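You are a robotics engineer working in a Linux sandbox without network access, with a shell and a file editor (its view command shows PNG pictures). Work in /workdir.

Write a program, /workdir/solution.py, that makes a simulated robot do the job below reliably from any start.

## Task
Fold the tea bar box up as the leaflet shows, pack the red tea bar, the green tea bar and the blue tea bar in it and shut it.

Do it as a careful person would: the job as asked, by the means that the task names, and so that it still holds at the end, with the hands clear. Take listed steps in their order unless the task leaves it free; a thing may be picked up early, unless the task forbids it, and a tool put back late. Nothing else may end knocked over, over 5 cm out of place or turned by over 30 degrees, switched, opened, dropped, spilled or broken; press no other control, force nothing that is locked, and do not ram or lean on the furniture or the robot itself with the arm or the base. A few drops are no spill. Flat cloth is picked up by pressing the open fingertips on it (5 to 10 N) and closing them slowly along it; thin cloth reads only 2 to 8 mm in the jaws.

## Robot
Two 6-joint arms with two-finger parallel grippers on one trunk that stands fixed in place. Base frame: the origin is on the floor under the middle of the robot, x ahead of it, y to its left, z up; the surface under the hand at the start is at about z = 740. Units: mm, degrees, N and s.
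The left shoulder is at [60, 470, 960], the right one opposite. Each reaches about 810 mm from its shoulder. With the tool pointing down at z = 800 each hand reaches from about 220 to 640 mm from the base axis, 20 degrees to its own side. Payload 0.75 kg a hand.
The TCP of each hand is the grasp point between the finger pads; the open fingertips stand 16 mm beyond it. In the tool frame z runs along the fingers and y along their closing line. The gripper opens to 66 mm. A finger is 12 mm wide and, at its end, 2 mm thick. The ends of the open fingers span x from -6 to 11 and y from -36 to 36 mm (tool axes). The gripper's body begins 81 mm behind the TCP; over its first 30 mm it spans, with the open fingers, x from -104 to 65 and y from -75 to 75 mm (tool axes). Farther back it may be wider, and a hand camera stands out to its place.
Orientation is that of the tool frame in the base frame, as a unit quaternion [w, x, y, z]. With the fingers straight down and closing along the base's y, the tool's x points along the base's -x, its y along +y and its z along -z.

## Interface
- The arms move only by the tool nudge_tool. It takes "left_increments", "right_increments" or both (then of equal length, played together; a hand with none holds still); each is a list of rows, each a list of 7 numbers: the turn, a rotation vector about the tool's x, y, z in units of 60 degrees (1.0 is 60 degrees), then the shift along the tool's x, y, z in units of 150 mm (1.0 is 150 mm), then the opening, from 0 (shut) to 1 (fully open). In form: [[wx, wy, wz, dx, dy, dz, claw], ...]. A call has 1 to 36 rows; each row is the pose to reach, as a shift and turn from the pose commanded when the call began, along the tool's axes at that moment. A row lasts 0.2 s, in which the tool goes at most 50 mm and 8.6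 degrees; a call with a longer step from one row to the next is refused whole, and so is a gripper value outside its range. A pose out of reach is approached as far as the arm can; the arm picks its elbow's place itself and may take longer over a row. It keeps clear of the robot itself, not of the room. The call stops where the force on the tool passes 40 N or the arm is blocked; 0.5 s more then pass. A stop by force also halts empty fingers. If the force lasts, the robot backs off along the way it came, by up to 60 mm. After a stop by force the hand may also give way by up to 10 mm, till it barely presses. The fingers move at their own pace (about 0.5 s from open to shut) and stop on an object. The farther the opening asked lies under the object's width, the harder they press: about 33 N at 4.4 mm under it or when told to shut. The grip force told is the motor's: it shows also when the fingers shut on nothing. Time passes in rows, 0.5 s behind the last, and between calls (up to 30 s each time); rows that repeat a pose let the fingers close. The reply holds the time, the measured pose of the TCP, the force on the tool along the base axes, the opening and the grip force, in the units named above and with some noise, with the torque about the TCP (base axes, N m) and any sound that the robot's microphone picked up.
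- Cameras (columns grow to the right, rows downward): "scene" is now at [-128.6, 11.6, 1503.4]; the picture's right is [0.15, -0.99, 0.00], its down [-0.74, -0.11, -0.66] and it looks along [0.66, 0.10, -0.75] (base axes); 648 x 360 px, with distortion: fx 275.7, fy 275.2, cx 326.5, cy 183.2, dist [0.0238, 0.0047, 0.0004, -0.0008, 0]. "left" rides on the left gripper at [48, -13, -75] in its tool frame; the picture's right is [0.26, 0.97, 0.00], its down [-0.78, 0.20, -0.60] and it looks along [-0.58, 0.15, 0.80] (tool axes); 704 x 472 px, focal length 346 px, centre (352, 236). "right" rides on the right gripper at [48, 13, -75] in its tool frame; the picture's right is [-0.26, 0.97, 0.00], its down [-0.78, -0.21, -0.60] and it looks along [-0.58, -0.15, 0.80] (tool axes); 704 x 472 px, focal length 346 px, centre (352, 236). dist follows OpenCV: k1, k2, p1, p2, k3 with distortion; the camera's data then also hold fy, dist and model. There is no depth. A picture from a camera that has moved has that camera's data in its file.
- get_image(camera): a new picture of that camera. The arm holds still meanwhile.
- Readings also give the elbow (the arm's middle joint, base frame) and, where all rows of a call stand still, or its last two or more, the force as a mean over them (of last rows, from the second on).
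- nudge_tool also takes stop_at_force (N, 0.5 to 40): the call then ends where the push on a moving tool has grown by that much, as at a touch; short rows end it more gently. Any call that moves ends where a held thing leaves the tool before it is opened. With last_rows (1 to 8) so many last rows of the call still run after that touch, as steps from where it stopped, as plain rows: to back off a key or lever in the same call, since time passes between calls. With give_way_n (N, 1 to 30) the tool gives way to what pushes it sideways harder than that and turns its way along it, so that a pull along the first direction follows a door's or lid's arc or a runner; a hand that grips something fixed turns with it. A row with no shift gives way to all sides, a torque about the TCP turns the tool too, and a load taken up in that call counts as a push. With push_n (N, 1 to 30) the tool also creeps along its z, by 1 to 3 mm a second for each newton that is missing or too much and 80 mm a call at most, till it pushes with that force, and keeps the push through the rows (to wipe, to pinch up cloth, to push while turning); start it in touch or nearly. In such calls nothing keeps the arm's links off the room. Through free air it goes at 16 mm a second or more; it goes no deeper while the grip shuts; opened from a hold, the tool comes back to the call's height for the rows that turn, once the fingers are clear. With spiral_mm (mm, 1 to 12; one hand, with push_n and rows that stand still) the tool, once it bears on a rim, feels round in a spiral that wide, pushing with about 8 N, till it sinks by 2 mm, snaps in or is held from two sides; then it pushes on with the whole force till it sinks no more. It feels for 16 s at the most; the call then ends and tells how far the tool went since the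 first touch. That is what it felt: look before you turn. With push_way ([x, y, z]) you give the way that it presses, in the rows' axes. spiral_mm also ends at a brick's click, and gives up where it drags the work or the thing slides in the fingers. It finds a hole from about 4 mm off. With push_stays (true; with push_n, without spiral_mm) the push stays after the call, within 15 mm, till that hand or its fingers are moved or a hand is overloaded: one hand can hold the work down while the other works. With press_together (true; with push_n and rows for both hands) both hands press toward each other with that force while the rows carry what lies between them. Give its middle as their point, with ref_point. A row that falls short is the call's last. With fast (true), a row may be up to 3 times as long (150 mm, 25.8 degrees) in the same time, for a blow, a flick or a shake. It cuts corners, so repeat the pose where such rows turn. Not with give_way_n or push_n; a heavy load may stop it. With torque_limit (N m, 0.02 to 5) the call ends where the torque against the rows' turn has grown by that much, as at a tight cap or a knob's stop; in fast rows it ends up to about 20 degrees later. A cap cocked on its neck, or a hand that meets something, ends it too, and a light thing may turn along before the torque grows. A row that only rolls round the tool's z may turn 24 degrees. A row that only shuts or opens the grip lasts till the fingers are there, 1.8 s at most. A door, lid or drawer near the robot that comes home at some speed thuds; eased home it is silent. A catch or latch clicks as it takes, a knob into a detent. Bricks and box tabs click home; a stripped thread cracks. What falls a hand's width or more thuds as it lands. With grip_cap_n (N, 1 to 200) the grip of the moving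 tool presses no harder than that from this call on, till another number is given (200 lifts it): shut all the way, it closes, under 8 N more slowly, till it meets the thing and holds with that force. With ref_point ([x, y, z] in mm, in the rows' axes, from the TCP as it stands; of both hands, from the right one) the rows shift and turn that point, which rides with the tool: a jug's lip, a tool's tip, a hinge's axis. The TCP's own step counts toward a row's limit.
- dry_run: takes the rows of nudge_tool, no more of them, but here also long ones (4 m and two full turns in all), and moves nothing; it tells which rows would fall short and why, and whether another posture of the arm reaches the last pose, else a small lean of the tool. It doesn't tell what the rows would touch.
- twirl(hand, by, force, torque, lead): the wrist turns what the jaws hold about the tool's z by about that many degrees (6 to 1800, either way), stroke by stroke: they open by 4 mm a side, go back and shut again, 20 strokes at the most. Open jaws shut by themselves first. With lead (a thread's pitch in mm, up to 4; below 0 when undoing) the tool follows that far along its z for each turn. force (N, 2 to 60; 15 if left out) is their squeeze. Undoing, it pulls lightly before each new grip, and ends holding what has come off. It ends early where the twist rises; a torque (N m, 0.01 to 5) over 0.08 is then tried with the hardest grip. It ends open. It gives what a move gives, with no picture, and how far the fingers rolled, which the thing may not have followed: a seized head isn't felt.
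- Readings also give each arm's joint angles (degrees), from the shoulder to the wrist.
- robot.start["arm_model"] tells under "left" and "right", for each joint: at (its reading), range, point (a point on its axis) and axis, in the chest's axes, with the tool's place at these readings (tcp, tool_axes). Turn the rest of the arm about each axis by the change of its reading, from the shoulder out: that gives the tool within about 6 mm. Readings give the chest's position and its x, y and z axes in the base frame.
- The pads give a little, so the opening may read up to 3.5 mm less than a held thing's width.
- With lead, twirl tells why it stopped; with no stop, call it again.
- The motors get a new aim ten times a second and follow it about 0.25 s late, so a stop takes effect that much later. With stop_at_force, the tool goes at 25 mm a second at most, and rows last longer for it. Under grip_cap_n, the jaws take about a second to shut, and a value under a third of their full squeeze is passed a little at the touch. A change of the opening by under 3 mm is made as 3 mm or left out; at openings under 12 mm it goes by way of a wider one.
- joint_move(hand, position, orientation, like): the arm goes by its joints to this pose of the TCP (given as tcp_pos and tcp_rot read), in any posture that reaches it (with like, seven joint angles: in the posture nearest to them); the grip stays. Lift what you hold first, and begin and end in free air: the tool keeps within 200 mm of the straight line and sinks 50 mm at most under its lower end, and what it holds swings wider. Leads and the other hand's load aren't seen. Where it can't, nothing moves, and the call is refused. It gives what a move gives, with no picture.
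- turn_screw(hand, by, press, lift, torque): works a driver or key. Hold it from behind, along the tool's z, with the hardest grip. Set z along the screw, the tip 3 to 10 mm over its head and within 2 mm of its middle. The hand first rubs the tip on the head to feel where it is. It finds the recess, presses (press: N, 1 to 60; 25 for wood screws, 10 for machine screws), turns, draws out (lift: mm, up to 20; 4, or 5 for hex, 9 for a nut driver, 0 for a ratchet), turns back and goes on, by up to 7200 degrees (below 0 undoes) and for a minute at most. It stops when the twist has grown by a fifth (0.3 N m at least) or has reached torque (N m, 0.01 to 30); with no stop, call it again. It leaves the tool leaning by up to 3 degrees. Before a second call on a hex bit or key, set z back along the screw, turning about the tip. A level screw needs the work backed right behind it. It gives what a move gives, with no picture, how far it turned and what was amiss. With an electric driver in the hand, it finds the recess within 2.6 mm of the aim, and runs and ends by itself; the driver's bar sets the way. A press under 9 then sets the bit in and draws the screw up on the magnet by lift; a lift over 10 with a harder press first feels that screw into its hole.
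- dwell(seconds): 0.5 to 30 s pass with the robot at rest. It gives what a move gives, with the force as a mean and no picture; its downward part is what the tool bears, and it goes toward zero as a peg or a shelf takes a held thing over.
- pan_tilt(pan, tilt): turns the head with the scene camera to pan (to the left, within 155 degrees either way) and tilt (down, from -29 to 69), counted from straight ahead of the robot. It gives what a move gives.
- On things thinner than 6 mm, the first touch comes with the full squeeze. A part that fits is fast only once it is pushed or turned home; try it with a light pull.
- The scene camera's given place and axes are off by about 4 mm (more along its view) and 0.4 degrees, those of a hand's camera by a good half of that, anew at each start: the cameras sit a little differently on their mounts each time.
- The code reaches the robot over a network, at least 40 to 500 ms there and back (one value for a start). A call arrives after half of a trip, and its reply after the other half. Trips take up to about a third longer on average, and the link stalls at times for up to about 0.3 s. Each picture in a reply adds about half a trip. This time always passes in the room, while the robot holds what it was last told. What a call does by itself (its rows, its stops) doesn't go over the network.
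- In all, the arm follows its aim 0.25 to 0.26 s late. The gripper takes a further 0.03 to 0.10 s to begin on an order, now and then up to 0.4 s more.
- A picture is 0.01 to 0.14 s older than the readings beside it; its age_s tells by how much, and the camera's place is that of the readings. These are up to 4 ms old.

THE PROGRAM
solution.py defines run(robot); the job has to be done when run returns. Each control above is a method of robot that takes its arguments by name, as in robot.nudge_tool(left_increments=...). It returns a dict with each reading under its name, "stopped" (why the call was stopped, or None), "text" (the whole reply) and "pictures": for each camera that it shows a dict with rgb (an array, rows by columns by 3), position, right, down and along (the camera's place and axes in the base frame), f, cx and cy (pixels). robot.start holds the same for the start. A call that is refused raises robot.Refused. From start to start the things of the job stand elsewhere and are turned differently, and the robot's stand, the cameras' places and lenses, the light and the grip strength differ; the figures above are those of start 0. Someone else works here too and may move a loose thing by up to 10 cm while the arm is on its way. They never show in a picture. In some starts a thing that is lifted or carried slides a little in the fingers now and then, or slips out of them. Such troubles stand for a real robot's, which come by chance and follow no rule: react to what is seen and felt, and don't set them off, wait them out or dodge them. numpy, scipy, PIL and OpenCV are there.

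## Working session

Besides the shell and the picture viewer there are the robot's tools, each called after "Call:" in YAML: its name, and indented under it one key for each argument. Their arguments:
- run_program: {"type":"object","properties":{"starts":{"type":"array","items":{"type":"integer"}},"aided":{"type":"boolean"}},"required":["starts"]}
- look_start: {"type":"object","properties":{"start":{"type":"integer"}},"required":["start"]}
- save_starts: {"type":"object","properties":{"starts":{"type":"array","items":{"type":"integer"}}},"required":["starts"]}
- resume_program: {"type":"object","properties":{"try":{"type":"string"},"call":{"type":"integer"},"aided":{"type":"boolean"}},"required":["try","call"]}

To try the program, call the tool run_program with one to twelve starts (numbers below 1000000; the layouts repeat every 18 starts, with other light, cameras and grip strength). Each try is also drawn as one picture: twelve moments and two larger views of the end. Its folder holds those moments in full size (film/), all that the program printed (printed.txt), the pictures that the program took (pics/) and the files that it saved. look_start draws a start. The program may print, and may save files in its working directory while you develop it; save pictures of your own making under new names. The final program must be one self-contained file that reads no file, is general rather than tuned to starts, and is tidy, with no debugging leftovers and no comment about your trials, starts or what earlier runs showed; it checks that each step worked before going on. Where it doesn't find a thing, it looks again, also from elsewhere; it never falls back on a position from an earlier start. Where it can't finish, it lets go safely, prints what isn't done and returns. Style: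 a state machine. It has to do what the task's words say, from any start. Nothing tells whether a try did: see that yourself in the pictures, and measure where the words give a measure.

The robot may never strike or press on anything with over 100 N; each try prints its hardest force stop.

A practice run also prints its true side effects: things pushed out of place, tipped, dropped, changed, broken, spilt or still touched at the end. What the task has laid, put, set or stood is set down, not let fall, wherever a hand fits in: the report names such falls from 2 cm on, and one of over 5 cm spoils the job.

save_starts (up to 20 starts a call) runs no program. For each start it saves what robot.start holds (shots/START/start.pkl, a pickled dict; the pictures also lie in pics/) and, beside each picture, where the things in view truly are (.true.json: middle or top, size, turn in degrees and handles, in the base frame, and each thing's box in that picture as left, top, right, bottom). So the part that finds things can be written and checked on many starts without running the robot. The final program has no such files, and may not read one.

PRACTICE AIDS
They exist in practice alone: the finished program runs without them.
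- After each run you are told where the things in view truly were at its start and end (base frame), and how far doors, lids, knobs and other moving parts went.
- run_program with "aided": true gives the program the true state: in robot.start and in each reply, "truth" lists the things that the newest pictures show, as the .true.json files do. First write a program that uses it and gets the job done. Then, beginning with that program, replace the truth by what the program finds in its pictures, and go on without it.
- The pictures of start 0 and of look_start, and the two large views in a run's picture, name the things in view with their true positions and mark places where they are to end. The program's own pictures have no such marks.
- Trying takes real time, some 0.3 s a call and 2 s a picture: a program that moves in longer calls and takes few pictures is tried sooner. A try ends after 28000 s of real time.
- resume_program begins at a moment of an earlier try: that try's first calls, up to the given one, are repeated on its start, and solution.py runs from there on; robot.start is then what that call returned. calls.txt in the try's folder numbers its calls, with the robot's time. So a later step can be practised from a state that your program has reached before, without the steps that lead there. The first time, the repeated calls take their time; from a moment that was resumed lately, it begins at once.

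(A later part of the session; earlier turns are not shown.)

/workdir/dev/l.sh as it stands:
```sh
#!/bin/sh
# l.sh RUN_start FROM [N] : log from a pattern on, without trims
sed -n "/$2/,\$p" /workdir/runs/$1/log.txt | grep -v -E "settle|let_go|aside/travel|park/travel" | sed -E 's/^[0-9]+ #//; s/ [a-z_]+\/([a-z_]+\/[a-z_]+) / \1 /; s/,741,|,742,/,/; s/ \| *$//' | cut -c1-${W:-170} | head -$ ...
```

```bash
cd /workdir; W=170 dev/l.sh 063_start1 "STATE sides" 200 | grep -vE "approach|hold_for/press|lever/press|release|drag|slide_box|let_go|aside" | sed -E 's/ R\([-0-9,]+\) e\([-0-9,]+\) F(\([-0-9,]+\)) w6[0-9]( \||$)/ RF\1\2/; s/ L\([-0-9,]+\) e\([-0-9,]+\) F(\([-0-9,]+\)) w0 R/ LF\1 R/'
```

```text
64 STATE sides
70 SEE sides/hold_for [382.8  58.3   1.8] err[-3.4  1.3  0.4]
75 fold_up/lever L(98,35,3) e(-1,-1,-1) F(13,0,10) w66 RF(-4,3,27)
76 fold_up/lever L(83,38,32) e(-3,2,-3) F(13,-2,2) w66 RF(-6,-3,33) | FS=39 box(382,56,3,0) 
77 fold_up/lever L(106,39,17) e(-1,2,0) F(-3,3,1) w66 RF(0,-3,32) | FS=14 
78 SEE sides/fold_up [380.1  58.2   3.2] err[-2.1  2.  -0.1] FS=15/14
79 sides/fold_up L(101,38,7) e(-1,1,-2) F(4,-3,-1) w66
80 sides/fold_up L(51,38,26) e(-3,1,-8) F(7,-4,2) w22 RF(-2,0,26) | FS=136 FFE=-2 FBE=-2 
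81 sides/fold_up L(50,38,25) e(6,1,0) F(8,-5,7) w22 RF(-2,-1,29) | FS=137 FFE=-5 FBE=-5 
82 sides/fold_up L(49,38,24) e(6,1,2) F(11,-5,10) w23 RF(-4,-1,30) | FFE=-8 FBE=-8 
83 sides/fold_up L(48,38,23) e(6,1,1) F(12,-5,14) w23 RF(-5,-2,31) | FS=141 FFE=-13 FBE=-13 
84 sides/fold_up L(47,38,22) e(5,1,1) F(12,-5,17) w23 RF(-6,-1,30) | FS=144 FFE=-20 FBE=-20 
85 sides/fold_up L(46,38,20) e(5,1,1) F(10,-4,18) w23 RF(-5,-2,30) | FS=148 FFE=-30 FBE=-30 
86 sides/fold_up L(44,38,17) e(3,1,-2) F(9,-4,16) w23 | FS=155 FFE=-54 FBE=-54 
87 sides/fold_up L(83,37,101) e(0,1,0) F(-1,-1,-1) w22 RF(-1,-2,32) | FS=145 FFE=-33 FBE=-33 
89 SEE sides/check_fold [379.1  58.5   3.5] err[-2.9  2.3  0.3] FS=126/145 FFE=-30/-33 FBE=-45/-33
  OVERRIDE far side 126 145
  OVERRIDE far back ear -45 -33
92 fold_up/lever L(-98,39,3) e(1,3,0) F(-14,4,5) w66 RF(6,-2,34)
93 fold_up/lever L(-85,40,35) e(1,3,0) F(-12,2,3) w66 RF(4,-1,30) | NS=44 
94 fold_up/lever L(-105,38,19) e(1,2,1) F(1,0,1) w66 RF(-2,-2,30) | NS=18 
95 SEE sides/fold_up [379.2  58.    3.3] err[-4.2  1.8  0.6] NS=15/18 FS=145/86 FFE=-30/-32 FBE=-33/-33
  OVERRIDE far side 145 86
96 sides/fold_up L(-104,38,9) e(-2,1,1) F(-2,3,2) w66
97 sides/fold_up L(-53,38,35) e(0,1,0) F(-3,1,3) w22 RF(-1,-1,28) | NS=125 
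98 sides/fold_up L(-50,38,32) e(-1,1,1) F(-5,4,6) w22 RF(-1,-1,27) | NS=132 
99 sides/fold_up L(-48,38,31) e(-2,1,3) F(-8,5,15) w23 RF(3,1,28) | NS=134 
100 sides/fold_up L(-47,38,30) e(-2,1,4) F(-11,7,21) w23 RF(5,1,29) | NS=136 NFE=-3 NBE=-3 
101 sides/fold_up L(-45,38,28) e(-1,1,3) F(-10,4,21) w23 RF(5,1,28) | NS=139 NFE=-9 NBE=-9 
102 sides/fold_up L(-43,38,26) e(-1,1,4) F(-10,4,23) w23 RF(5,1,28) | NS=143 NFE=-18 NBE=-18 box(384,56,3,0) 
103 sides/fold_up L(-42,37,24) e(-1,1,3) F(-7,3,23) w23 RF(3,-1,29) | NS=147 NFE=-28 NBE=-28 
104 sides/fold_up L(-40,37,19) e(1,1,0) F(-4,-1,18) w22 RF(1,0,29) | NS=155 NFE=-55 NBE=-55 
105 sides/fold_up L(-82,39,103) e(1,2,2) F(0,1,-1) w22 RF(-2,-2,28) | NS=85 NFE=-32 NBE=-32 
107 SEE sides/check_fold [380.1  57.6   2.9] err[-3.5  1.8  0.1] NS=86/85 NFE=-30/-32 NBE=-32/-32 FS=87/86 FFE=-30/-32 FBE=-34/-33
107 STATE front_ears
114 SEE front_ears/hold_for [380.2  57.5   3. ] err[-3.4  1.7  0.3] NS=85/85 NFE=-30 NBE=-32/-32 FS=87/86 FFE=-30 FBE=-34/-33
117 front_ears/fold_ear R(-49,-73,14) e(3,-3,-2) F(4,1,-2) w0 | NFE=98 
118 front_ears/fold_ear R(-77,-34,16) e(-1,0,0) F(-2,-2,0) w22 | NS=90 NFE=157 
119 front_ears/fold_ear RF(0,0,-2) | NS=83 NFE=84 
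121 SEE front_ears/check_fold [379.9  56.9   3. ] err[-3.7  1.1  0.2] NS=85/83 NFE=83/84 NBE=-32/-32 FS=87/86 FFE=-31 FBE=-34/-33
125 front_ears/fold_ear R(49,-72,15) e(-2,-2,-1) F(-2,-2,1) w0 | FS=85 FFE=99 
126 front_ears/fold_ear R(77,-36,16) e(2,-2,0) F(0,-1,1) w25 | FS=89 FFE=153 
127 front_ears/fold_ear RF(1,0,-1) | FS=84 FFE=83 
129 SEE front_ears/check_fold [380.6  56.5   3.1] err[-3.   0.7  0.4] NS=85/83 NFE=84 NBE=-32/-32 FS=85/84 FFE=84/83 FBE=-34/-33
129 STATE back_ears
136 SEE back_ears/hold_for [380.3  56.4   3.1] err[-2.3  0.2  0.3] NS=85/83 NFE=84/84 NBE=-32 FS=85/84 FFE=84/83 FBE=-34
138 back_ears/fold_ear L(52,73,15) e(-1,3,-1) F(-2,2,1) w0 | FBE=99 
139 back_ears/fold_ear L(85,35,15) e(0,3,-1) F(-3,2,2) w9 | FBE=172 
140 back_ears/fold_ear L(80,88,85) e(-1,1,-1) F(0,-1,-2) w62 | FS=82 FBE=94 
142 SEE back_ears/check_fold [380.3  56.9   2.8] err[-2.7  0.7  0.2] NS=85/83 NFE=84/84 NBE=-33 FS=83/82 FFE=84/83 FBE=93/94
144 back_ears/fold_ear L(-51,71,17) e(1,1,1) F(1,-1,-1) w0 | NBE=100 
145 back_ears/fold_ear L(-84,33,15) e(0,1,-1) F(-2,5,4) w8 | NS=90 NBE=172 
146 back_ears/fold_ear L(-82,88,86) e(0,1,0) F(-1,-1,-1) w62 | NS=82 NBE=90 
148 SEE back_ears/check_fold [379.5  57.3   2.7] err[-3.5  1.1  0.1] NS=82/82 NFE=84/84 NBE=93/90 FS=83/82 FFE=84/83 FBE=93
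148 STATE front_wall
154 SEE front_wall/hold_for [379.5  57.3   2.8] err[-3.5  1.9  0.4] NS=82/82 NFE=84/84 NBE=93/90 FS=83/82 FFE=84/83 FBE=93/94
159 raise_front/lever LF(0,6,25) R(-45,-154,3) e(-1,0,-1) F(-2,-12,5) w32
160 raise_front/lever LF(1,1,23) R(-45,-134,45) e(-1,-6,-4) F(-5,-10,7) w31 | WT=38 IW=16 
161 raise_front/lever LF(0,-2,23) R(-46,-160,20) e(-1,2,0) F(1,0,0) w30 | WT=15 IW=2 
162 front_wall/raise_front R(-42,-175,3) e(3,-1,0) F(-1,-1,2) w0
163 front_wall/raise_front RF(-2,-3,2) | FW=84 WT=30 IW=10 NFE=88 FFE=88 
164 roll_front/follow RF(-2,-4,4) | FW=91 WT=36 IW=12 NFE=95 FFE=95 
165 follow/insist RF(1,-4,3) | WT=38 
166 follow/insist RF(2,-2,3) | NFE=98 FFE=98 
167 follow/insist RF(2,-2,3)
168 roll_front/follow R(-44,-59,45) e(1,-5,-1) F(-2,-8,7) w52 | WT=49 IW=31 FFE=100 
169 follow/insist R(-44,-55,45) e(1,-1,-1) F(-1,-5,4) w53 | NFE=99 
170 roll_front/follow R(-45,-49,39) e(-1,2,4) F(-1,-6,7) w44 | WT=41 IW=63 NFE=96 FFE=98 box(382,56,2,0) 
171 follow/insist R(-46,-49,36) e(-1,2,1) F(1,-6,8) w45 | IW=67 NS=83 
172 roll_front/follow R(-46,-51,30) e(-1,2,1) F(-1,-4,7) w41 | WT=46 IW=77 NFE=94 FS=84 FFE=94 
173 roll_front/follow R(-45,-53,23) e(0,2,8) F(-2,-4,10) w38 | IW=89 NS=85 
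  REC stopped in row 2 (right hand): the held thing left the tool; the commanded pose is now the measured one
175 w_rec/recover L(0,33,4) e(0,1,-2) F(3,-4,25) w0 | FW=87 WT=43 IW=93 NFE=89 FFE=89 
175 follow/insist R(-45,-55,9) e(0,0,0) F(1,2,0) w38
176 roll_front/follow R(-46,-57,5) e(-1,0,-2) F(1,1,2) w32 | FW=89 WT=30 IW=114 
  REC stopped in row 1 (right hand): the held thing left the tool; the commanded pose is now the measured one
178 w_rec/recover L(0,33,4) e(0,1,-1) F(3,-3,20) w0 | FS=86 
179 follow/insist R(-45,-57,4) e(-1,0,-3) F(0,-1,-0) w31 | WT=31 
180 follow/insist R(-45,-57,4) e(-1,0,-3) F(1,2,1) w31
181 follow/insist R(-45,-57,3) e(-1,0,-3) F(1,3,0) w31
182 front_wall/roll_front R(-50,-62,3) e(-5,6,-5) F(6,14,-8) w28 | WT=23 IW=124 box(378,52,3,0) 
183 front_wall/roll_front R(-50,-62,3) e(-5,6,0) F(2,6,8) w28 | NS=86 
184 front_wall/roll_front R(-50,-62,3) e(-6,6,0) F(1,4,11) w29
  REC stopped in row 8 (right hand): the arm was blocked; the commanded pose is now the measured one
185 front_wall/roll_front R(-61,-73,17) e(0,0,0) F(2,1,2) w27 | IW=127 BW=7 box(367,41,750,4,7) STOP stopped in row 8 (right hand): the arm was blocked; the commanded pos
!! front_wall: stopped in row 8 (right hand): the arm was blocked; the commanded pose is now the measured one
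193 STATE front_wall
193 END
194 SEE end [379.5  57.3   2.8] err[15.2 30.  -0. ] FW=92/52 WT=19/20 IW=11/74 NS=82 NFE=84/84 NBE=93/90 FS=83 FFE=84/85 FBE=93
```

```bash
cd /workdir; ls; wc -l src/*; ls runs 2>/dev/null | tail -20; cat dev/mk.sh
```

```text
__pycache__
dev
pics
runs
shots
solution.py
src
start0
  352 src/a_motion.py
  166 src/b_things.py
  329 src/c_vision.py
  192 src/d_hands.py
  605 src/e_job.py
 1644 total
059_start5
059_start8
060_start1
060_start12
060_start3
060_start5
060_start8
061_start1
061_start12
061_start13
061_start3
061_start5
061_start8
062_start1
062_start12
062_start16
062_start4
062_start5
062_start8
063_start1
#!/bin/sh
# mk.sh [final | RUN_startN CALL] ; env STOP=state
cd /workdir
if [ "$1" = final ]; then cat src/[a-e]_*.py > solution.py; else
(cat src/[a-e]_*.py; echo "STOP='$STOP'; MAXFAIL=${MAXFAIL:-9}; HELP=${HELP:-0}"; if [ -n "$1" ]; then python3 -c "import glob;print('STATE=',repr(open(glob.glob('runs/$1*/state$2.pkl')[0],'rb').read()))"; else echo STATE=None; fi; cat dev/wrap.py; [ -n "$EXTRA" ] && cat $EXTRA) > solution.py; fi
python3 -m py_compile solution.py
```

```bash
cd /workdir; cat src/e_job.py
```

```text
# ------------------------------------------------------------------ the job

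CLOSING = {"left": -X, "right": X}
PARKED = {"left": Pose([280, 400, 980], leaning(-X)), "right": Pose([290, -350, 970], leaning(X))}
SURVEY_VIEWS = {"left": [(X, 330, 330, 190), (Y, 280, 200, 170), (-X, 300, 150, 170)],
                "right": [(-X, 330, -170, 190), (Y, 300, -50, 170), (X, 330, 0, 170)]}
CLOSE_VIEWS = {"left": [(Y, -60, 230, 90, 30), (-X, 0, 150, 90, 25), (-X, 70, 50, 80, 12), (-X, -70, 30, 80, 0)],
               "right": [(Y, -60, -120, 80, -25), (X, -40, -30, 80, -25), (X, 60, -50, 80, -25), (X, -20, 60, 80, -28)]}
FRONT, BACK = ("front wall", "wall top", "inner wall"), ("back wall", "lid")
SLOTS = {"red": -50.0, "green": 50.0, "blue": 0.0}
WALL_Y, LID_Y = 66.0, -50.0  # where the box is put for the work on its walls and on its lid


def angle_path(keys, step):
    """Sets of angles through the given ones, evenly spaced by their sum."""
    keys = np.array(keys, float)
    sums = keys.sum(1)
    return [vec(*(np.interp(total, sums, column) for column in keys.T))
            for total in np.linspace(sums[0], sums[-1], int((sums[-1] - sums[0]) / step) + 2)]


class Job:
    """The state machine. A state's method does its step, checks it and names the next state, or raises Trouble."""

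    def __init__(self, robot):
        self.robot = robot
        self.hands = Hands(robot)
        self.arms = self.hands.arms
        self.eyes = Eyes(robot, self.arms)
        self.box = None
        self.room = None
        self.holding = None
        self.failures = Counter()

    def run(self, state="survey"):
        while state != "done":
            try:
                state = getattr(self, state)()
            except (Trouble, self.robot.Refused) as trouble:
                print(f"{state}: {trouble}")
                self.failures[state] += 1
                self.let_go()
                if self.failures[state] > 4:
                    print(f"Not done: {state} and what follows.")
                    return
        print("The box is folded, packed and shut.")

    # ---- states

    def survey(self):
        """Finds the blank and the room on the table, and calibrates the arms on it."""
        for hand in HANDS:
            self.hands.jump(hand, PARKED[hand])
        self.robot.pan_tilt(pan=0, tilt=HEAD_TILT)
        self.box, scene = self.eyes.find_blank()
        views = [scene]
        for hand in HANDS:
            for closing, x, y, height in SURVEY_VIEWS[hand]:
                self.hands.travel(hand, Pose([x, y, TABLE_Z + height], leaning(closing)), opening=FULL_OPENING)
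                views.append(self.eyes.look(hand))
            self.park(hand)
        self.eyes.calibrate(self.box, views)
        self.hands.clutter = clutter_in(scene)
        ahead = (self.hands.clutter > 0) & (abs(PLAN[..., 1] - 160) < 220)
        self.room = max(PLAN[ahead][:, 0].min(initial=700), 490)
        return "clear_table"

    def clear_table(self):
        """Slides the bars out of the place where the box is folded."""
        limit = max(535, (self.box.pose @ vec(131.5, -126, 0))[0] + 25)
        for _ in range(8):
            self.park("right")
            view = self.eyes.look("scene")
            bars = [self.find_bar(colour, view) for colour in SLOTS]
            bars = [bar for bar in bars if bar.corners[:, 1].max() > CLEAR_Y and bar.corners[:, 0].min() < limit]
            if not bars:
                return "place_blank"
            self.slide_bar(view, *bars)
        raise Trouble("bars still lie in the way")

    def place_blank(self):
        """Slides the blank to where both hands reach all of it, and calibrates the arms there."""
        self.eyes.inspect(self.box)
        self.place_for("far side")
        views = []
        for hand in HANDS:
            for closing, x, y, height, lean in CLOSE_VIEWS[hand]:
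                self.hands.travel(hand, self.box.pose @ Pose([x, y, height], leaning(closing, 0, lean)),
                                  opening=FULL_OPENING)
                views.append(self.eyes.look(hand))
            self.aside(hand)
        self.eyes.calibrate(self.box, views + [self.eyes.look("scene")])
        return "sides"

    def sides(self):
        for name in ("far side", "near side"):
            if self.box.angles[name] < 81:
                self.hold_for(name, "right", -18, lean=32, opening=64, force=27)
                self.fold_up(name, 34, -X, 45, 158 + 3 * self.failures["sides"], lean=12)
                ears = [name.replace("side", ear) for ear in ("front ear", "back ear")]
                self.box.angles.update({name: 88, ears[0]: -30, ears[1]: -30})
                self.check_fold(name, 81, "left", ears)
        return "front_ears"

    def front_ears(self):
        for name in ("near front ear", "far front ear"):
            if self.box.angles[name] < 68:
                self.hold_for(name, "left", 100, lean=25, opening=60, force=24)
                self.fold_ear("right", name, 152, 44)
                self.box.angles[name] = 82
                self.check_fold(name, 68, "right")
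        return "back_ears"

    def back_ears(self):
        for name in ("far back ear", "near back ear"):
            if self.box.angles[name] < 80:
                self.hold_for(name, "right", -104, lean=8, opening=60, force=24)
                self.fold_ear("left", name, 172, 40)
                self.box.angles[name] = 93
                self.check_fold(name, 80, "left")
        return "front_wall"

    def front_wall(self):
        """Raises the front wall, rolls it over the ears and clicks its tabs into the base."""
        self.hold_for("front wall", "left", 30, lean=38, opening=0, force=24)
        across = Across(self.box.crease("front wall", -47), Y)
        self.raise_front(across)
        self.roll_front(across)
        self.box.angles.update(zip(FRONT, (90, 85, 95)))
        self.eyes.inspect(self.box, FRONT[:1], ["right"])
        if not self.hands.clicks or self.box.angles["front wall"] < 80:
            raise Trouble("the tabs have not clicked home")
        return "wings"

    def wings(self):
        for name in ("near wing", "far wing"):
            if self.box.angles[name] < 85:
                self.hold_for(name, "right", 144, lean=28, opening=64, force=27)
                self.fold_up(name, 25, -X, 37, 174, lean=14, limit=18)
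                self.box.angles[name] = 98
                self.check_fold(name, 85, "left")
        return "flap"

    def flap(self):
        """Creases the flap only so far that it will spring against the front wall and keep the lid shut."""
        self.hold_for("flap", "right", 144, lean=28, opening=64, force=27)
        self.fold_up("flap", 0, Y, 37, 100 + 8 * self.failures["flap"], tilts=(-5, -20))
        self.box.angles["flap"] = 52
        self.check_fold("flap", 42, "left")
        return "back_wall"

    def back_wall(self):
        self.hold_for("back wall", "right", -22, lean=12, opening=30, force=26)
        if sum(self.box.angles[name] for name in BACK) < 16:
            self.lift_lid()
            self.box.angles.update(zip(BACK, (13, 13)))
            self.eyes.inspect(self.box, BACK)
        self.raise_back()
        self.box.angles.update(zip(BACK, (41, 15)))
        self.check_fold("back wall", 30, None, ["lid"])
        return "pack"

    def pack(self):
        self.release()
        self.park("left")
        for colour in SLOTS:
            for _ in range(6):
                self.park("right")
                view = self.eyes.inspect(self.box)[0]
                bar = self.find_bar(colour, view)
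                if self.is_packed(bar):
                    break
                if self.grip_for(bar) is None:
                    self.slide_bar(view, bar)
                elif self.take(bar):
                    self.put_in(bar)
            else:
                raise Trouble(f"the {colour} bar is not in the box")
        return "shut"

    def shut(self):
        self.eyes.inspect(self.box, BACK)
        self.tuck_lid()
        self.box.angles.update(zip(BACK + ("flap",), (89, 91, 88)))
        for hand in HANDS:
            self.aside(hand)
        self.hands.note(self.robot.dwell(seconds=3))
        self.eyes.inspect(self.box, BACK)
        if sum(self.box.angles[name] for name in BACK) < 170:
            raise Trouble("the lid has not stayed shut")
        return "done"

    # ---- getting ready for a step

    def park(self, hand):
        if np.linalg.norm(self.arms[hand].target.p - PARKED[hand].p) > 20:
            self.hands.travel(hand, PARKED[hand], opening=FULL_OPENING)

    def aside(self, hand):
        pose = Pose([0, 290, 170], leaning(-X, 0, 10)) if hand == "left" else Pose([0, -240, 150], leaning(X, 0, -10))
        pose = self.box.pose @ pose
        if self.hands.awkwardness(hand, pose) == np.inf:
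            self.park(hand)
        elif np.linalg.norm(self.arms[hand].target.p - pose.p) > 100:
            self.hands.travel(hand, pose)

    def release(self):
        """Lifts the hand that holds the box down."""
        if self.holding:
            self.hands.lift(self.holding[0], 85)
        self.holding = None

    def let_go(self):
        """Gets both hands free and out of the way."""
        holder, self.hands.holder, self.holding, self.hands.carrying = self.hands.holder, None, None, False
        try:
            for hand in sorted(HANDS, key=lambda name: name == holder):
                arm = self.arms[hand]
                arm.push, arm.strain = np.zeros(3), np.zeros(6)
                self.hands.play(hand, [arm.pose] * 2, min(arm.width + 8, FULL_OPENING), grip_cap_n=200)
                self.hands.lift(hand, 110)
            for hand in HANDS:
                self.park(hand)
        except (Trouble, self.robot.Refused) as trouble:
            print(f"While letting go: {trouble}")

    def place_for(self, name):
        """Slides the box to where the hands have room for a panel, between the platform and the leaflet."""
        if name in ("near wing", "far wing", "flap", "back wall"):
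            low, high, level = 354, min(388, self.room - 134), LID_Y
        elif "far" in name:
            low, high, level = 330, min(388, self.room - 148), WALL_Y
        else:
            low, high, level = 379 if "near" in name else 365, min(396, self.room - 120), WALL_Y
        goal = vec(np.clip(382, low + 6, max(low + 6, high - 6)), level, 0)
        for _ in range(4):
            x, y, yaw = self.box.place
            if low <= x <= max(high, low + 12) and abs(y - level) < 11 and abs(yaw) < 4.5:
                return
            self.slide_box(goal)
            self.eyes.inspect(self.box)
        raise Trouble("the box does not slide to its place")

    def slide_box(self, goal):
        """Turning the box takes both hands; one is enough to shift it, or to bring it within reach of both."""
        def path(hand, *spots):
            return self.hands.drag_path(hand, self.box, [vec(x, y, CARD) for x, y in spots], goal, 60)

        self.release()
        flat = self.box.angles["front wall"] < 20
        paths = {"left": path("left", (0, 183)), "right": path("right", (0, -95 if flat else -15))}
        if abs(self.box.place[2]) < 3 or None in paths.values():
            goal = vec(*goal[:2], self.box.place[2])
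            paths = {"left": path("left", (0, 40), (50, 40)) if flat else path("left", (0, 5))}
        for hand in HANDS:
            self.aside(hand)
        self.hands.drag(paths, 60, 14 if len(paths) == 1 else 11)
        self.box.place[:] = goal
        for hand in paths:
            self.aside(hand)

    def hold_for(self, name, hand, y, lean, opening, force):
        """Places the box for the work on a panel and holds it down with one hand."""
        self.place_for(name)
        if self.holding != (hand, y):
            self.release()
            self.aside(HANDS[hand == "left"])
            touch = fingertip(vec(0, y, CARD), Z, leaning(CLOSING[hand], 0, self.arms[hand].side * lean), opening)
            self.holding, place = (hand, y), self.box.place.copy()
            self.hands.press(hand, self.box.pose @ touch, force, opening, 80)
            self.hands.holder = hand
            self.eyes.inspect(self.box)
            if np.linalg.norm(self.box.place - place) > 10:
                raise Trouble("the box has moved")

    def check_fold(self, name, least, hand, others=()):
        self.eyes.inspect(self.box, [name, *others], [hand] if hand else [])
        if self.box.angles[name] < least:
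            raise Trouble(f"the {name} stands at {self.box.angles[name]:.0f} degrees only")

    def detour(self, pose):
        """A way for the left hand to a pose that keeps it clear of the right hand."""
        now = self.arms["left"].target
        if np.linalg.norm(now.p - pose.p) < 100 or now.p[2] > TABLE_Z + 160:
            return []
        return [blend(now, pose, 0.5).shifted(45 * Y + 40 * Z)]

    # ---- folding

    def fold_up(self, name, y, closing, length, final, tilts=(-6, -6), lean=0.0, limit=31):
        """With the left hand, levers a panel off the table and bends it to `final`, from where it springs back."""
        hands, box, arm = self.hands, self.box, self.arms["left"]

        def crease():
            return Across(box.crease(name, y * PANELS[name].outward[0]), closing)

        for _ in range(5):
            via = self.detour(crease()((length, 0), 0))
            if box.angles[name] > 24:
                break
            if hands.lever("left", crease(), length, 44, 16, tilts[0], FULL_OPENING, via):
                box.angles[name] = 15
                self.eyes.inspect(box)
                break
            self.eyes.inspect(box, [name], ["left"])
        else:
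            raise Trouble(f"the finger slips off the {name}'s edge")
        across, first = crease(), box.angles[name]

        def edge(a):
            return length * heading(a) + CARD / 2 * (heading(a - 90) + [0, 1])

        def opening(a):
            return np.interp(a, [40, 105], [FULL_OPENING, 22])

        def behind(a, clear=0.0):
            tilt = np.interp(a, [40, 125], tilts)
            below = np.interp(a, [35, 70], [min(edge(first)[1] - 2, 7), 7])
            point = edge(a) - below * heading(max(a, 86 + tilt)) + clear * heading(max(a - 90, 0))
            return across(point, tilt, opening(a), True, np.interp(a, [40, 110], [0, lean]))

        def push(a):
            return -np.interp(a, [30, 80], [7, 0]) * across.towards(a) + (1 + a / 30) * across.towards(a + 90)

        def reached():
            out, _, up = across.frame.inverse() @ (across.frame @ vec(*edge(aim), 0)[[0, 2, 1]]
                                                   - 7 * across.towards(aim) + arm.miss)
            return np.degrees(np.arctan2(up - CARD / 2, out) + CARD / 2 / length) % 360

        if first > 24:
            hands.approach("left", behind(first, 10), opening(first), via=via)
        else:
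            hands.go("left", behind(first, 9), behind(first, 6), mm=10)
< truncated lines 336-337 >
...im, int((aim - first) / 11) + 2)
        hands.play("left", [behind(a) for a in (first, *angles)], [opening(a) for a in (first, first, *angles[:-1])],
                   [push(a) for a in (first, *angles)])
        for force in (6, 12, 17, 21, 24, 24, 24):
            if reached() > final - 3 or np.linalg.norm(arm.force) > limit:
                break
            aim = min(reached() + 9, final)
            hands.play("left", [behind(aim)], pushes=[force * across.towards(aim + 90)])
        arm.push = np.zeros(3)
        back = [behind(a, 2) for a in np.linspace(aim, max(0.57 * final + 1.5, 88), 5)]
        hands.play("left", back + between(back[-1], back[-1].shifted(60 * Z + 10 * across.out), 20, 8))

    def fold_ear(self, hand, name, final, radius):
        """Sweeps an ear inward with one finger, then squeezes it toward its side between both."""
        panel, height = PANELS[name], 17
        side = PANELS[panel.parent]
        inward, along = -side.outward, panel.outward
        outer, axes = -np.sign(CLOSING[hand] @ inward), leaning(CLOSING[hand], 0, 24 * along[1])
        slant = cos(self.box.angles[panel.parent])
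        hinge, spare = vec(side.hinge[0], panel.hinge[1], height) - inward * height * slant, max(28 * slant, 0)

        def behind(a, opening, finger, clear=0.0, r=radius):
            normal = along * sin(a) - inward * cos(a)
            point = hinge + r * (along * cos(a) + inward * sin(a)) + normal * (CARD / 2 + clear)
            return self.box.pose @ fingertip(point, normal, axes, opening, finger), opening

        def astride(a, gap, clear=0.0):
            return behind(a, min(FULL_OPENING, radius * sin(a) + CARD / 2 * (1 - cos(a)) + gap), -outer, clear)

        def play(rows):
            self.hands.play(hand, [pose for pose, _ in rows + rows[-1:]], [opening for _, opening in rows[:1] + rows])

        angle = self.box.angles[name]
        first = np.clip(angle, 0, 30)
        start = behind(first, 50, outer, 10 + spare - 58 * sin(min(angle, 0)))[0]
        self.hands.approach(hand, start, 50, 55 * Z, self.detour(start) if hand == "left" else ())
        play([(pose, 50) for pose in between(start, behind(first, 50, outer)[0], 15, 8)]
             + [behind(a, np.interp(a, [10, 70], [50, 22]), outer) for a in np.linspace(first, 102, 8)[1:]]
             + [behind(102, opening, outer, 0, 34) for opening in (10, 0)])
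        play([behind(84, opening, -outer, 0, 34) for opening in (0, 14, 28, 42, 56)]
             + [astride(a, np.interp(a, [90, 130, final], [13 + spare, 4 + spare, 0])) for a in np.linspace(96, final, 8)]
             + [astride(final, 0)])
        back = [astride(a, np.interp(a, [110, final], [20, 8]), 3) for a in np.linspace(final, 0.57 * final - 16.5, 6)]
        last, opening = back[-1]
        play(back + [(pose, opening) for pose in between(last, last.shifted(70 * Z), 35, 8)])

    def raise_front(self, across):
        """Levers the front wall off the table by its edge, then gets under it and stands it up."""
        hands, box, tilt = self.hands, self.box, -38
        for _ in range(6):
            if sum(box.angles[name] for name in FRONT) > 24:
                break
            if hands.lever("right", Across(box.crease("wall top", -47), Y), 51.9, 60, 13, -14, 30):
                box.angles.update(zip(FRONT, (0, 12, 7)))
                break
            self.eyes.inspect(box, FRONT[1:2], ["right"])
        else:
            raise Trouble("the finger slips off the front wall's edge")
        first = vec(*(box.angles[name] for name in FRONT))
        low = min(box.profile(FRONT, first, -168.5)[1] - 3, 20)

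        def behind(angles, squeeze):
            total = angles.sum()
            below = np.interp(total, [first.sum(), max(60, first.sum() + 1)], [low, 16])
            return across(box.profile(FRONT, angles, -168.5) - below * heading(max(total, 115 + tilt))
                          + (2 - squeeze) * heading(max(total - 90, 0)), tilt, np.interp(total, [85, 110], [0, 66]))

        hands.go("right", behind(first, -14).shifted(15 * Z), behind(first, -8), mm=12, opening=0)
        path = angle_path([first, (92, max(first[1], 0) + 7, max(first[2], 0) + 4)], 9)
        hands.play("right", [behind(first, 0)] + [behind(a, np.interp(a.sum(), [40, 80], [5, 2])) for a in path],
                   [0] + [np.interp(a.sum(), [85, 110], [0, 66]) for a in path])
        box.angles.update(zip(FRONT, path[-1]))

    def roll_front(self, across):
        """With the jaws astride the standing front wall, bends its inner part over and down till the tabs click."""
        hands, box, arm = self.hands, self.box, self.arms["right"]

        def astride(angles):
            total = angles.sum()
            point = box.profile(FRONT, angles, -123.4 - np.interp(total, [130, 205], [31, 38]), -1)
            tilt = np.interp(total, [130, 184, 212], [-38, -22, 0])
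            opening = min(FULL_OPENING, (CARD / 2 + np.interp(total, [150, 180], [30, 0]) - point[0]) / cos(tilt))
            return across(point, tilt, opening), opening

        def pinch(opening, height):
            return across((CARD / 2 - opening, height), 2, opening)

        path = angle_path([[box.angles[name] for name in FRONT], (92, 50, 42), (90, 68, 57)], 7)[1:]
        poses, openings = zip(*map(astride, path))
        hands.follow("right", list(poses), openings, chunk=4)
        deep = (39, 20), (37, 14), (34, 9), (32, 6)
        hands.follow("right", [pinch(*key) for key in deep], [key[0] for key in deep], chunk=2, within=1.5, limit=16)
        hands.clicks = 0
        hands.play("right", [pinch(opening, 8) for opening in (29, 26, 23, 20, 17, 14, 10, 10, 10, 10)],
                   (29, 26, 23, 20, 14, 8, 0, 0, 0, 0))
        for force in (10, 16):
            if hands.clicks < 2:
                arm.push = -force * Z
                hands.play("right", [pinch(10, height) for height in (6, 4, 3, 3, 3)], 0, grip_cap_n=7)
        arm.push = np.zeros(3)
        hands.play("right", [pinch(12, 4)] * 3 + [pinch(16, height) for height in (10, 30, 60, 90)], 22, grip_cap_n=200)

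    def lift_lid(self):
        """Lifts the lid by a wing and eases it back, which leaves room for a finger under it."""
        hands, box, arm = self.hands, self.box, self.arms["left"]

        def at(angles):
            axes = box.pose.R @ turn(X * (0.9 * angles.sum() - 25)) @ leaning(-X, 14)
            point = box.panel_poses(dict(zip(BACK, angles)))["lid"] @ vec(-78, 190, 17)
            return Pose(point - axes @ vec(PAD_X, 0, TIP), axes)

        first, top = vec(*(box.angles[name] for name in BACK)), (49.6, 12.4)
        hands.approach("left", at(first), 30)
        hands.play("left", [arm.target] * 4, 0, grip_cap_n=10)
        hands.play("left", [at(a) for a in angle_path([first, top], 7)])
        hands.play("left", [at(a) for a in angle_path([(22, max(first[1], 1)), top], 9)[::-1]])
        away = arm.target.shifted(-60 * arm.target.R[:, 2])
        hands.play("left", [arm.target] * 2 + between(arm.target, away, 30, 8), 30, grip_cap_n=200)

    def behind_lid(self, angles, below, squeeze):
        """The pose in which the shut left hand lies against the lid's outside, that far from its free edge."""
        total, tilt = sum(angles), -45
        point = self.box.profile(BACK, angles, 250.7) - below * heading(max(total, 115 + tilt))
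        return Across(self.box.crease("back wall"), Y)(point + (2 - squeeze) * heading(max(total - 90, 0)), tilt)

    def raise_back(self):
        """Pushes the lid up from below, then slides down its outside to stand the back wall against the ears."""
        hands, arm, out = self.hands, self.arms["left"], self.box.pose.R @ Y
        first = [self.box.angles[name] for name in BACK]
        start = self.behind_lid(first, 20, -10)
        hands.approach("left", start.shifted(60 * out + 30 * Z), 0, 80 * Z, within=5)
        hands.go("left", start, mm=20)
        hands.play("left", [self.behind_lid(a, 20, 2) for a in angle_path([first, (54, 41)], 8)])
        below, wall, lid = np.array([(20, 54, 41), (72, 66, 39), (108, 76, 32), (136, 90, 17)]).T
        poses = [self.behind_lid((np.interp(b, below, wall), np.interp(b, below, lid)), b, 1)
                 for b in np.linspace(20, 136, 9)]
        hands.play("left", poses[:5])
        hands.follow("left", poses[5:], 0, chunk=4)
        hands.go("left", *(arm.target.shifted(y * out + z * Z) for y, z in ((30, 8), (110, 60), (170, 160))), mm=20)

    def tuck_lid(self):
        """The left hand swings the lid over and presses it shut, while the right one guides the flap in."""
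        hands, box, left, right = self.hands, self.box, self.arms["left"], self.arms["right"]
        first, out = [box.angles[name] for name in BACK], box.pose.R @ Y

        def front(y, z):
            return box.pose @ fingertip(vec(0, y, z), -Y, leaning(Y, 0, -50))

        def lid(angle, wall=90):
            return self.behind_lid((wall, angle), 30, 1)

        hands.approach("right", front(-73, 32), 0, 35 * (Z - out))
        start = self.behind_lid(first, 30, -10)
        hands.approach("left", start.shifted(50 * out + 10 * Z), 0, 50 * Z, within=5)
        hands.go("left", start, mm=20)
        hands.play("left", [lid(b, a) for a, b in angle_path([first, (80, first[1] + 8), (90, 45), (90, 67)], 8)])
        hands.go("right", front(-105, 35), front(-105, 80), front(-86, 88), free=True)
        right.push = 3 * out
        hands.go("right", front(-72, 76), front(-62, 66), mm=5)
        hands.go("right", front(-56, 64), mm=3)
        for angle, z in ((72, 56.5), (76, 54), (80, 54)):
            hands.send({"left": left.steps([lid(angle)] * 2, [0] * 2), "right": right.steps([front(-57, z)] * 2, [0] * 2)})
        hands.go("right", front(-52, 54), mm=2)
        right.push = np.zeros(3)
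        hands.go("right", front(-100, 58), mm=10)
        for angle in (84, 88, 92):
            hands.go("left", lid(angle), mm=4)
        hands.go("left", left.target.shifted(18 * Z), mm=3)
        hands.go("left", left.target.shifted(60 * (out + Z)))

    # ---- the bars

    def find_bar(self, colour, view):
        """Finds a bar in a view of the scene or, failing that, from elsewhere."""
        def views():
            yield view
            for closing, x, y in ((Y, 280, -200), (-Y, 400, -200), (-X, 380, -150), (X, 380, -50)):
                self.hands.travel("right", Pose([x, y, TABLE_Z + 220], leaning(closing)), opening=FULL_OPENING)
                yield self.eyes.look("right")

        bar = self.eyes.find_bar(colour, views())
        if bar is None:
            raise Trouble(f"the {colour} bar is not to be seen")
        return bar

    def slide_bar(self, view, *bars):
        """Slides the one of these bars that has the freest way to a place where it can be taken."""
        plans = [free_spot(view, bar, self.arms["right"].points[1]) for bar in bars]
        best = np.argmin([cost for cost, _ in plans])
        spots = [vec(x, 0, BAR[2]) for x in (0, 24, -24)]
        try:
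            self.hands.drag({"right": self.hands.drag_path("right", bars[best], spots, plans[best][1], 18)}, 18, 8)
        except Trouble as trouble:
            print(f"sliding the {bars[best].colour} bar: {trouble}")
            self.hands.lift("right")

    def is_packed(self, bar):
        x, y, _ = abs(self.box.pose.inverse() @ bar.corners).max(0)
        return x < 80 and y < 62

    def grip_for(self, bar):
        """The easiest pose that grips a bar across its middle, or None."""
        depth = 12 if SLOTS[bar.colour] else 9
        grips = []
        for yaw in (0, 180):
            for lean in (0, 12, -12, 24, -24):
                axes = turn(Z * yaw) @ leaning(Y, lean)
                point = Z * (BAR[2] - depth + 0.5 * PAD_HALF_WIDTH * abs(sin(lean)))
                pose = bar.pose @ Pose(point - axes @ vec(PAD_X, 0, TIP), axes)
                stations = pose, pose.shifted(80 * Z), self.set_down_pose(bar, pose).shifted(56 * Z)
                cost = max(self.hands.awkwardness("right", station) for station in stations)
                grips.append((cost + abs(lean), pose))
        cost, pose = min(grips, key=lambda grip: grip[0])
        return pose if cost < 32 else None

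    def take(self, bar):
        """Looks at a bar from close by and grips it; returns whether it is in the jaws."""
        hands, arm, grip = self.hands, self.arms["right"], self.grip_for(bar)
        hands.travel("right", grip.shifted(-75 * grip.R[:, 2]), opening=FULL_OPENING)
        if adjust([(self.eyes.look("right"), bar)], place_unknowns(bar, 10), (14, 8, 4, 3)) < 14:
            return False
        grip = self.grip_for(bar) or grip
        try:
            hands.approach("right", grip, 58, -30 * grip.R[:, 2], within=1.3)
        except Trouble as trouble:
            print(f"taking the {bar.colour} bar: {trouble}")
        else:
            hands.play("right", [grip] * 2, 0, grip_cap_n=10)
            if abs(arm.width - BAR[1]) < 5:
                return True
        hands.play("right", [grip] * 2, 58, grip_cap_n=200)
        hands.lift("right")
        return False

    def set_down_pose(self, bar, grip):
        """The pose that holds a bar so gripped just over its place; beside a side, the hand leans away from it."""
        x, held = SLOTS[bar.colour], bar.pose.inverse() @ grip
        lean = -9 * np.sign(x)
        middle = vec(x, 4, CARD + 1 + BAR[1] / 2 * abs(sin(lean)))
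        poses = [self.box.pose @ Pose(middle, turn(Y * lean) @ turn(Z * yaw)) @ held for yaw in (90, -90)]
        return max(poses, key=lambda pose: pose.R[:, 1] @ X)

    def put_in(self, bar):
        """Carries the gripped bar low over the table, lifts it over the front wall and sets it down in its place."""
        hands, arm, x = self.hands, self.arms["right"], SLOTS[bar.colour]
        pose = self.set_down_pose(bar, arm.pose)
        above = pose.shifted(self.box.pose.R @ turn(-9 * np.sign(x) * Y) @ (55 * Z))
        gate = pose.shifted(self.box.pose.R @ vec(-x, -160, 0))
        height = 30 if (self.box.pose.inverse() @ bar.corners)[:, 1].max() < -90 else 58
        lifted = arm.target.shifted(height * Z)
        near, hands.carrying = blend(pose, above, 0.1), True
        held = hands.go("right", lifted, mm=10) \
            and hands.go("right", Pose([*gate.p[:2], lifted.p[2]], lifted.R)) \
            and hands.play("right", hands.route("right", gate.shifted(26 * Z))) \
            and hands.go("right", gate.shifted(56 * Z), above, free=True)
        if held:
            hands.settle("right", 1.5)
            held = hands.play("right", between(above, near, 15, 8) + between(near, pose, 3, 8))
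        hands.carrying = False
        hands.play("right", [arm.target] * 2, min(arm.width + 5.5, 50), grip_cap_n=200)
        if held:
            hands.go("right", above)
        else:
            print(f"The {bar.colour} bar has slipped out of the jaws.")
        hands.lift("right", 90)


def run(robot):
    Job(robot).run()
```

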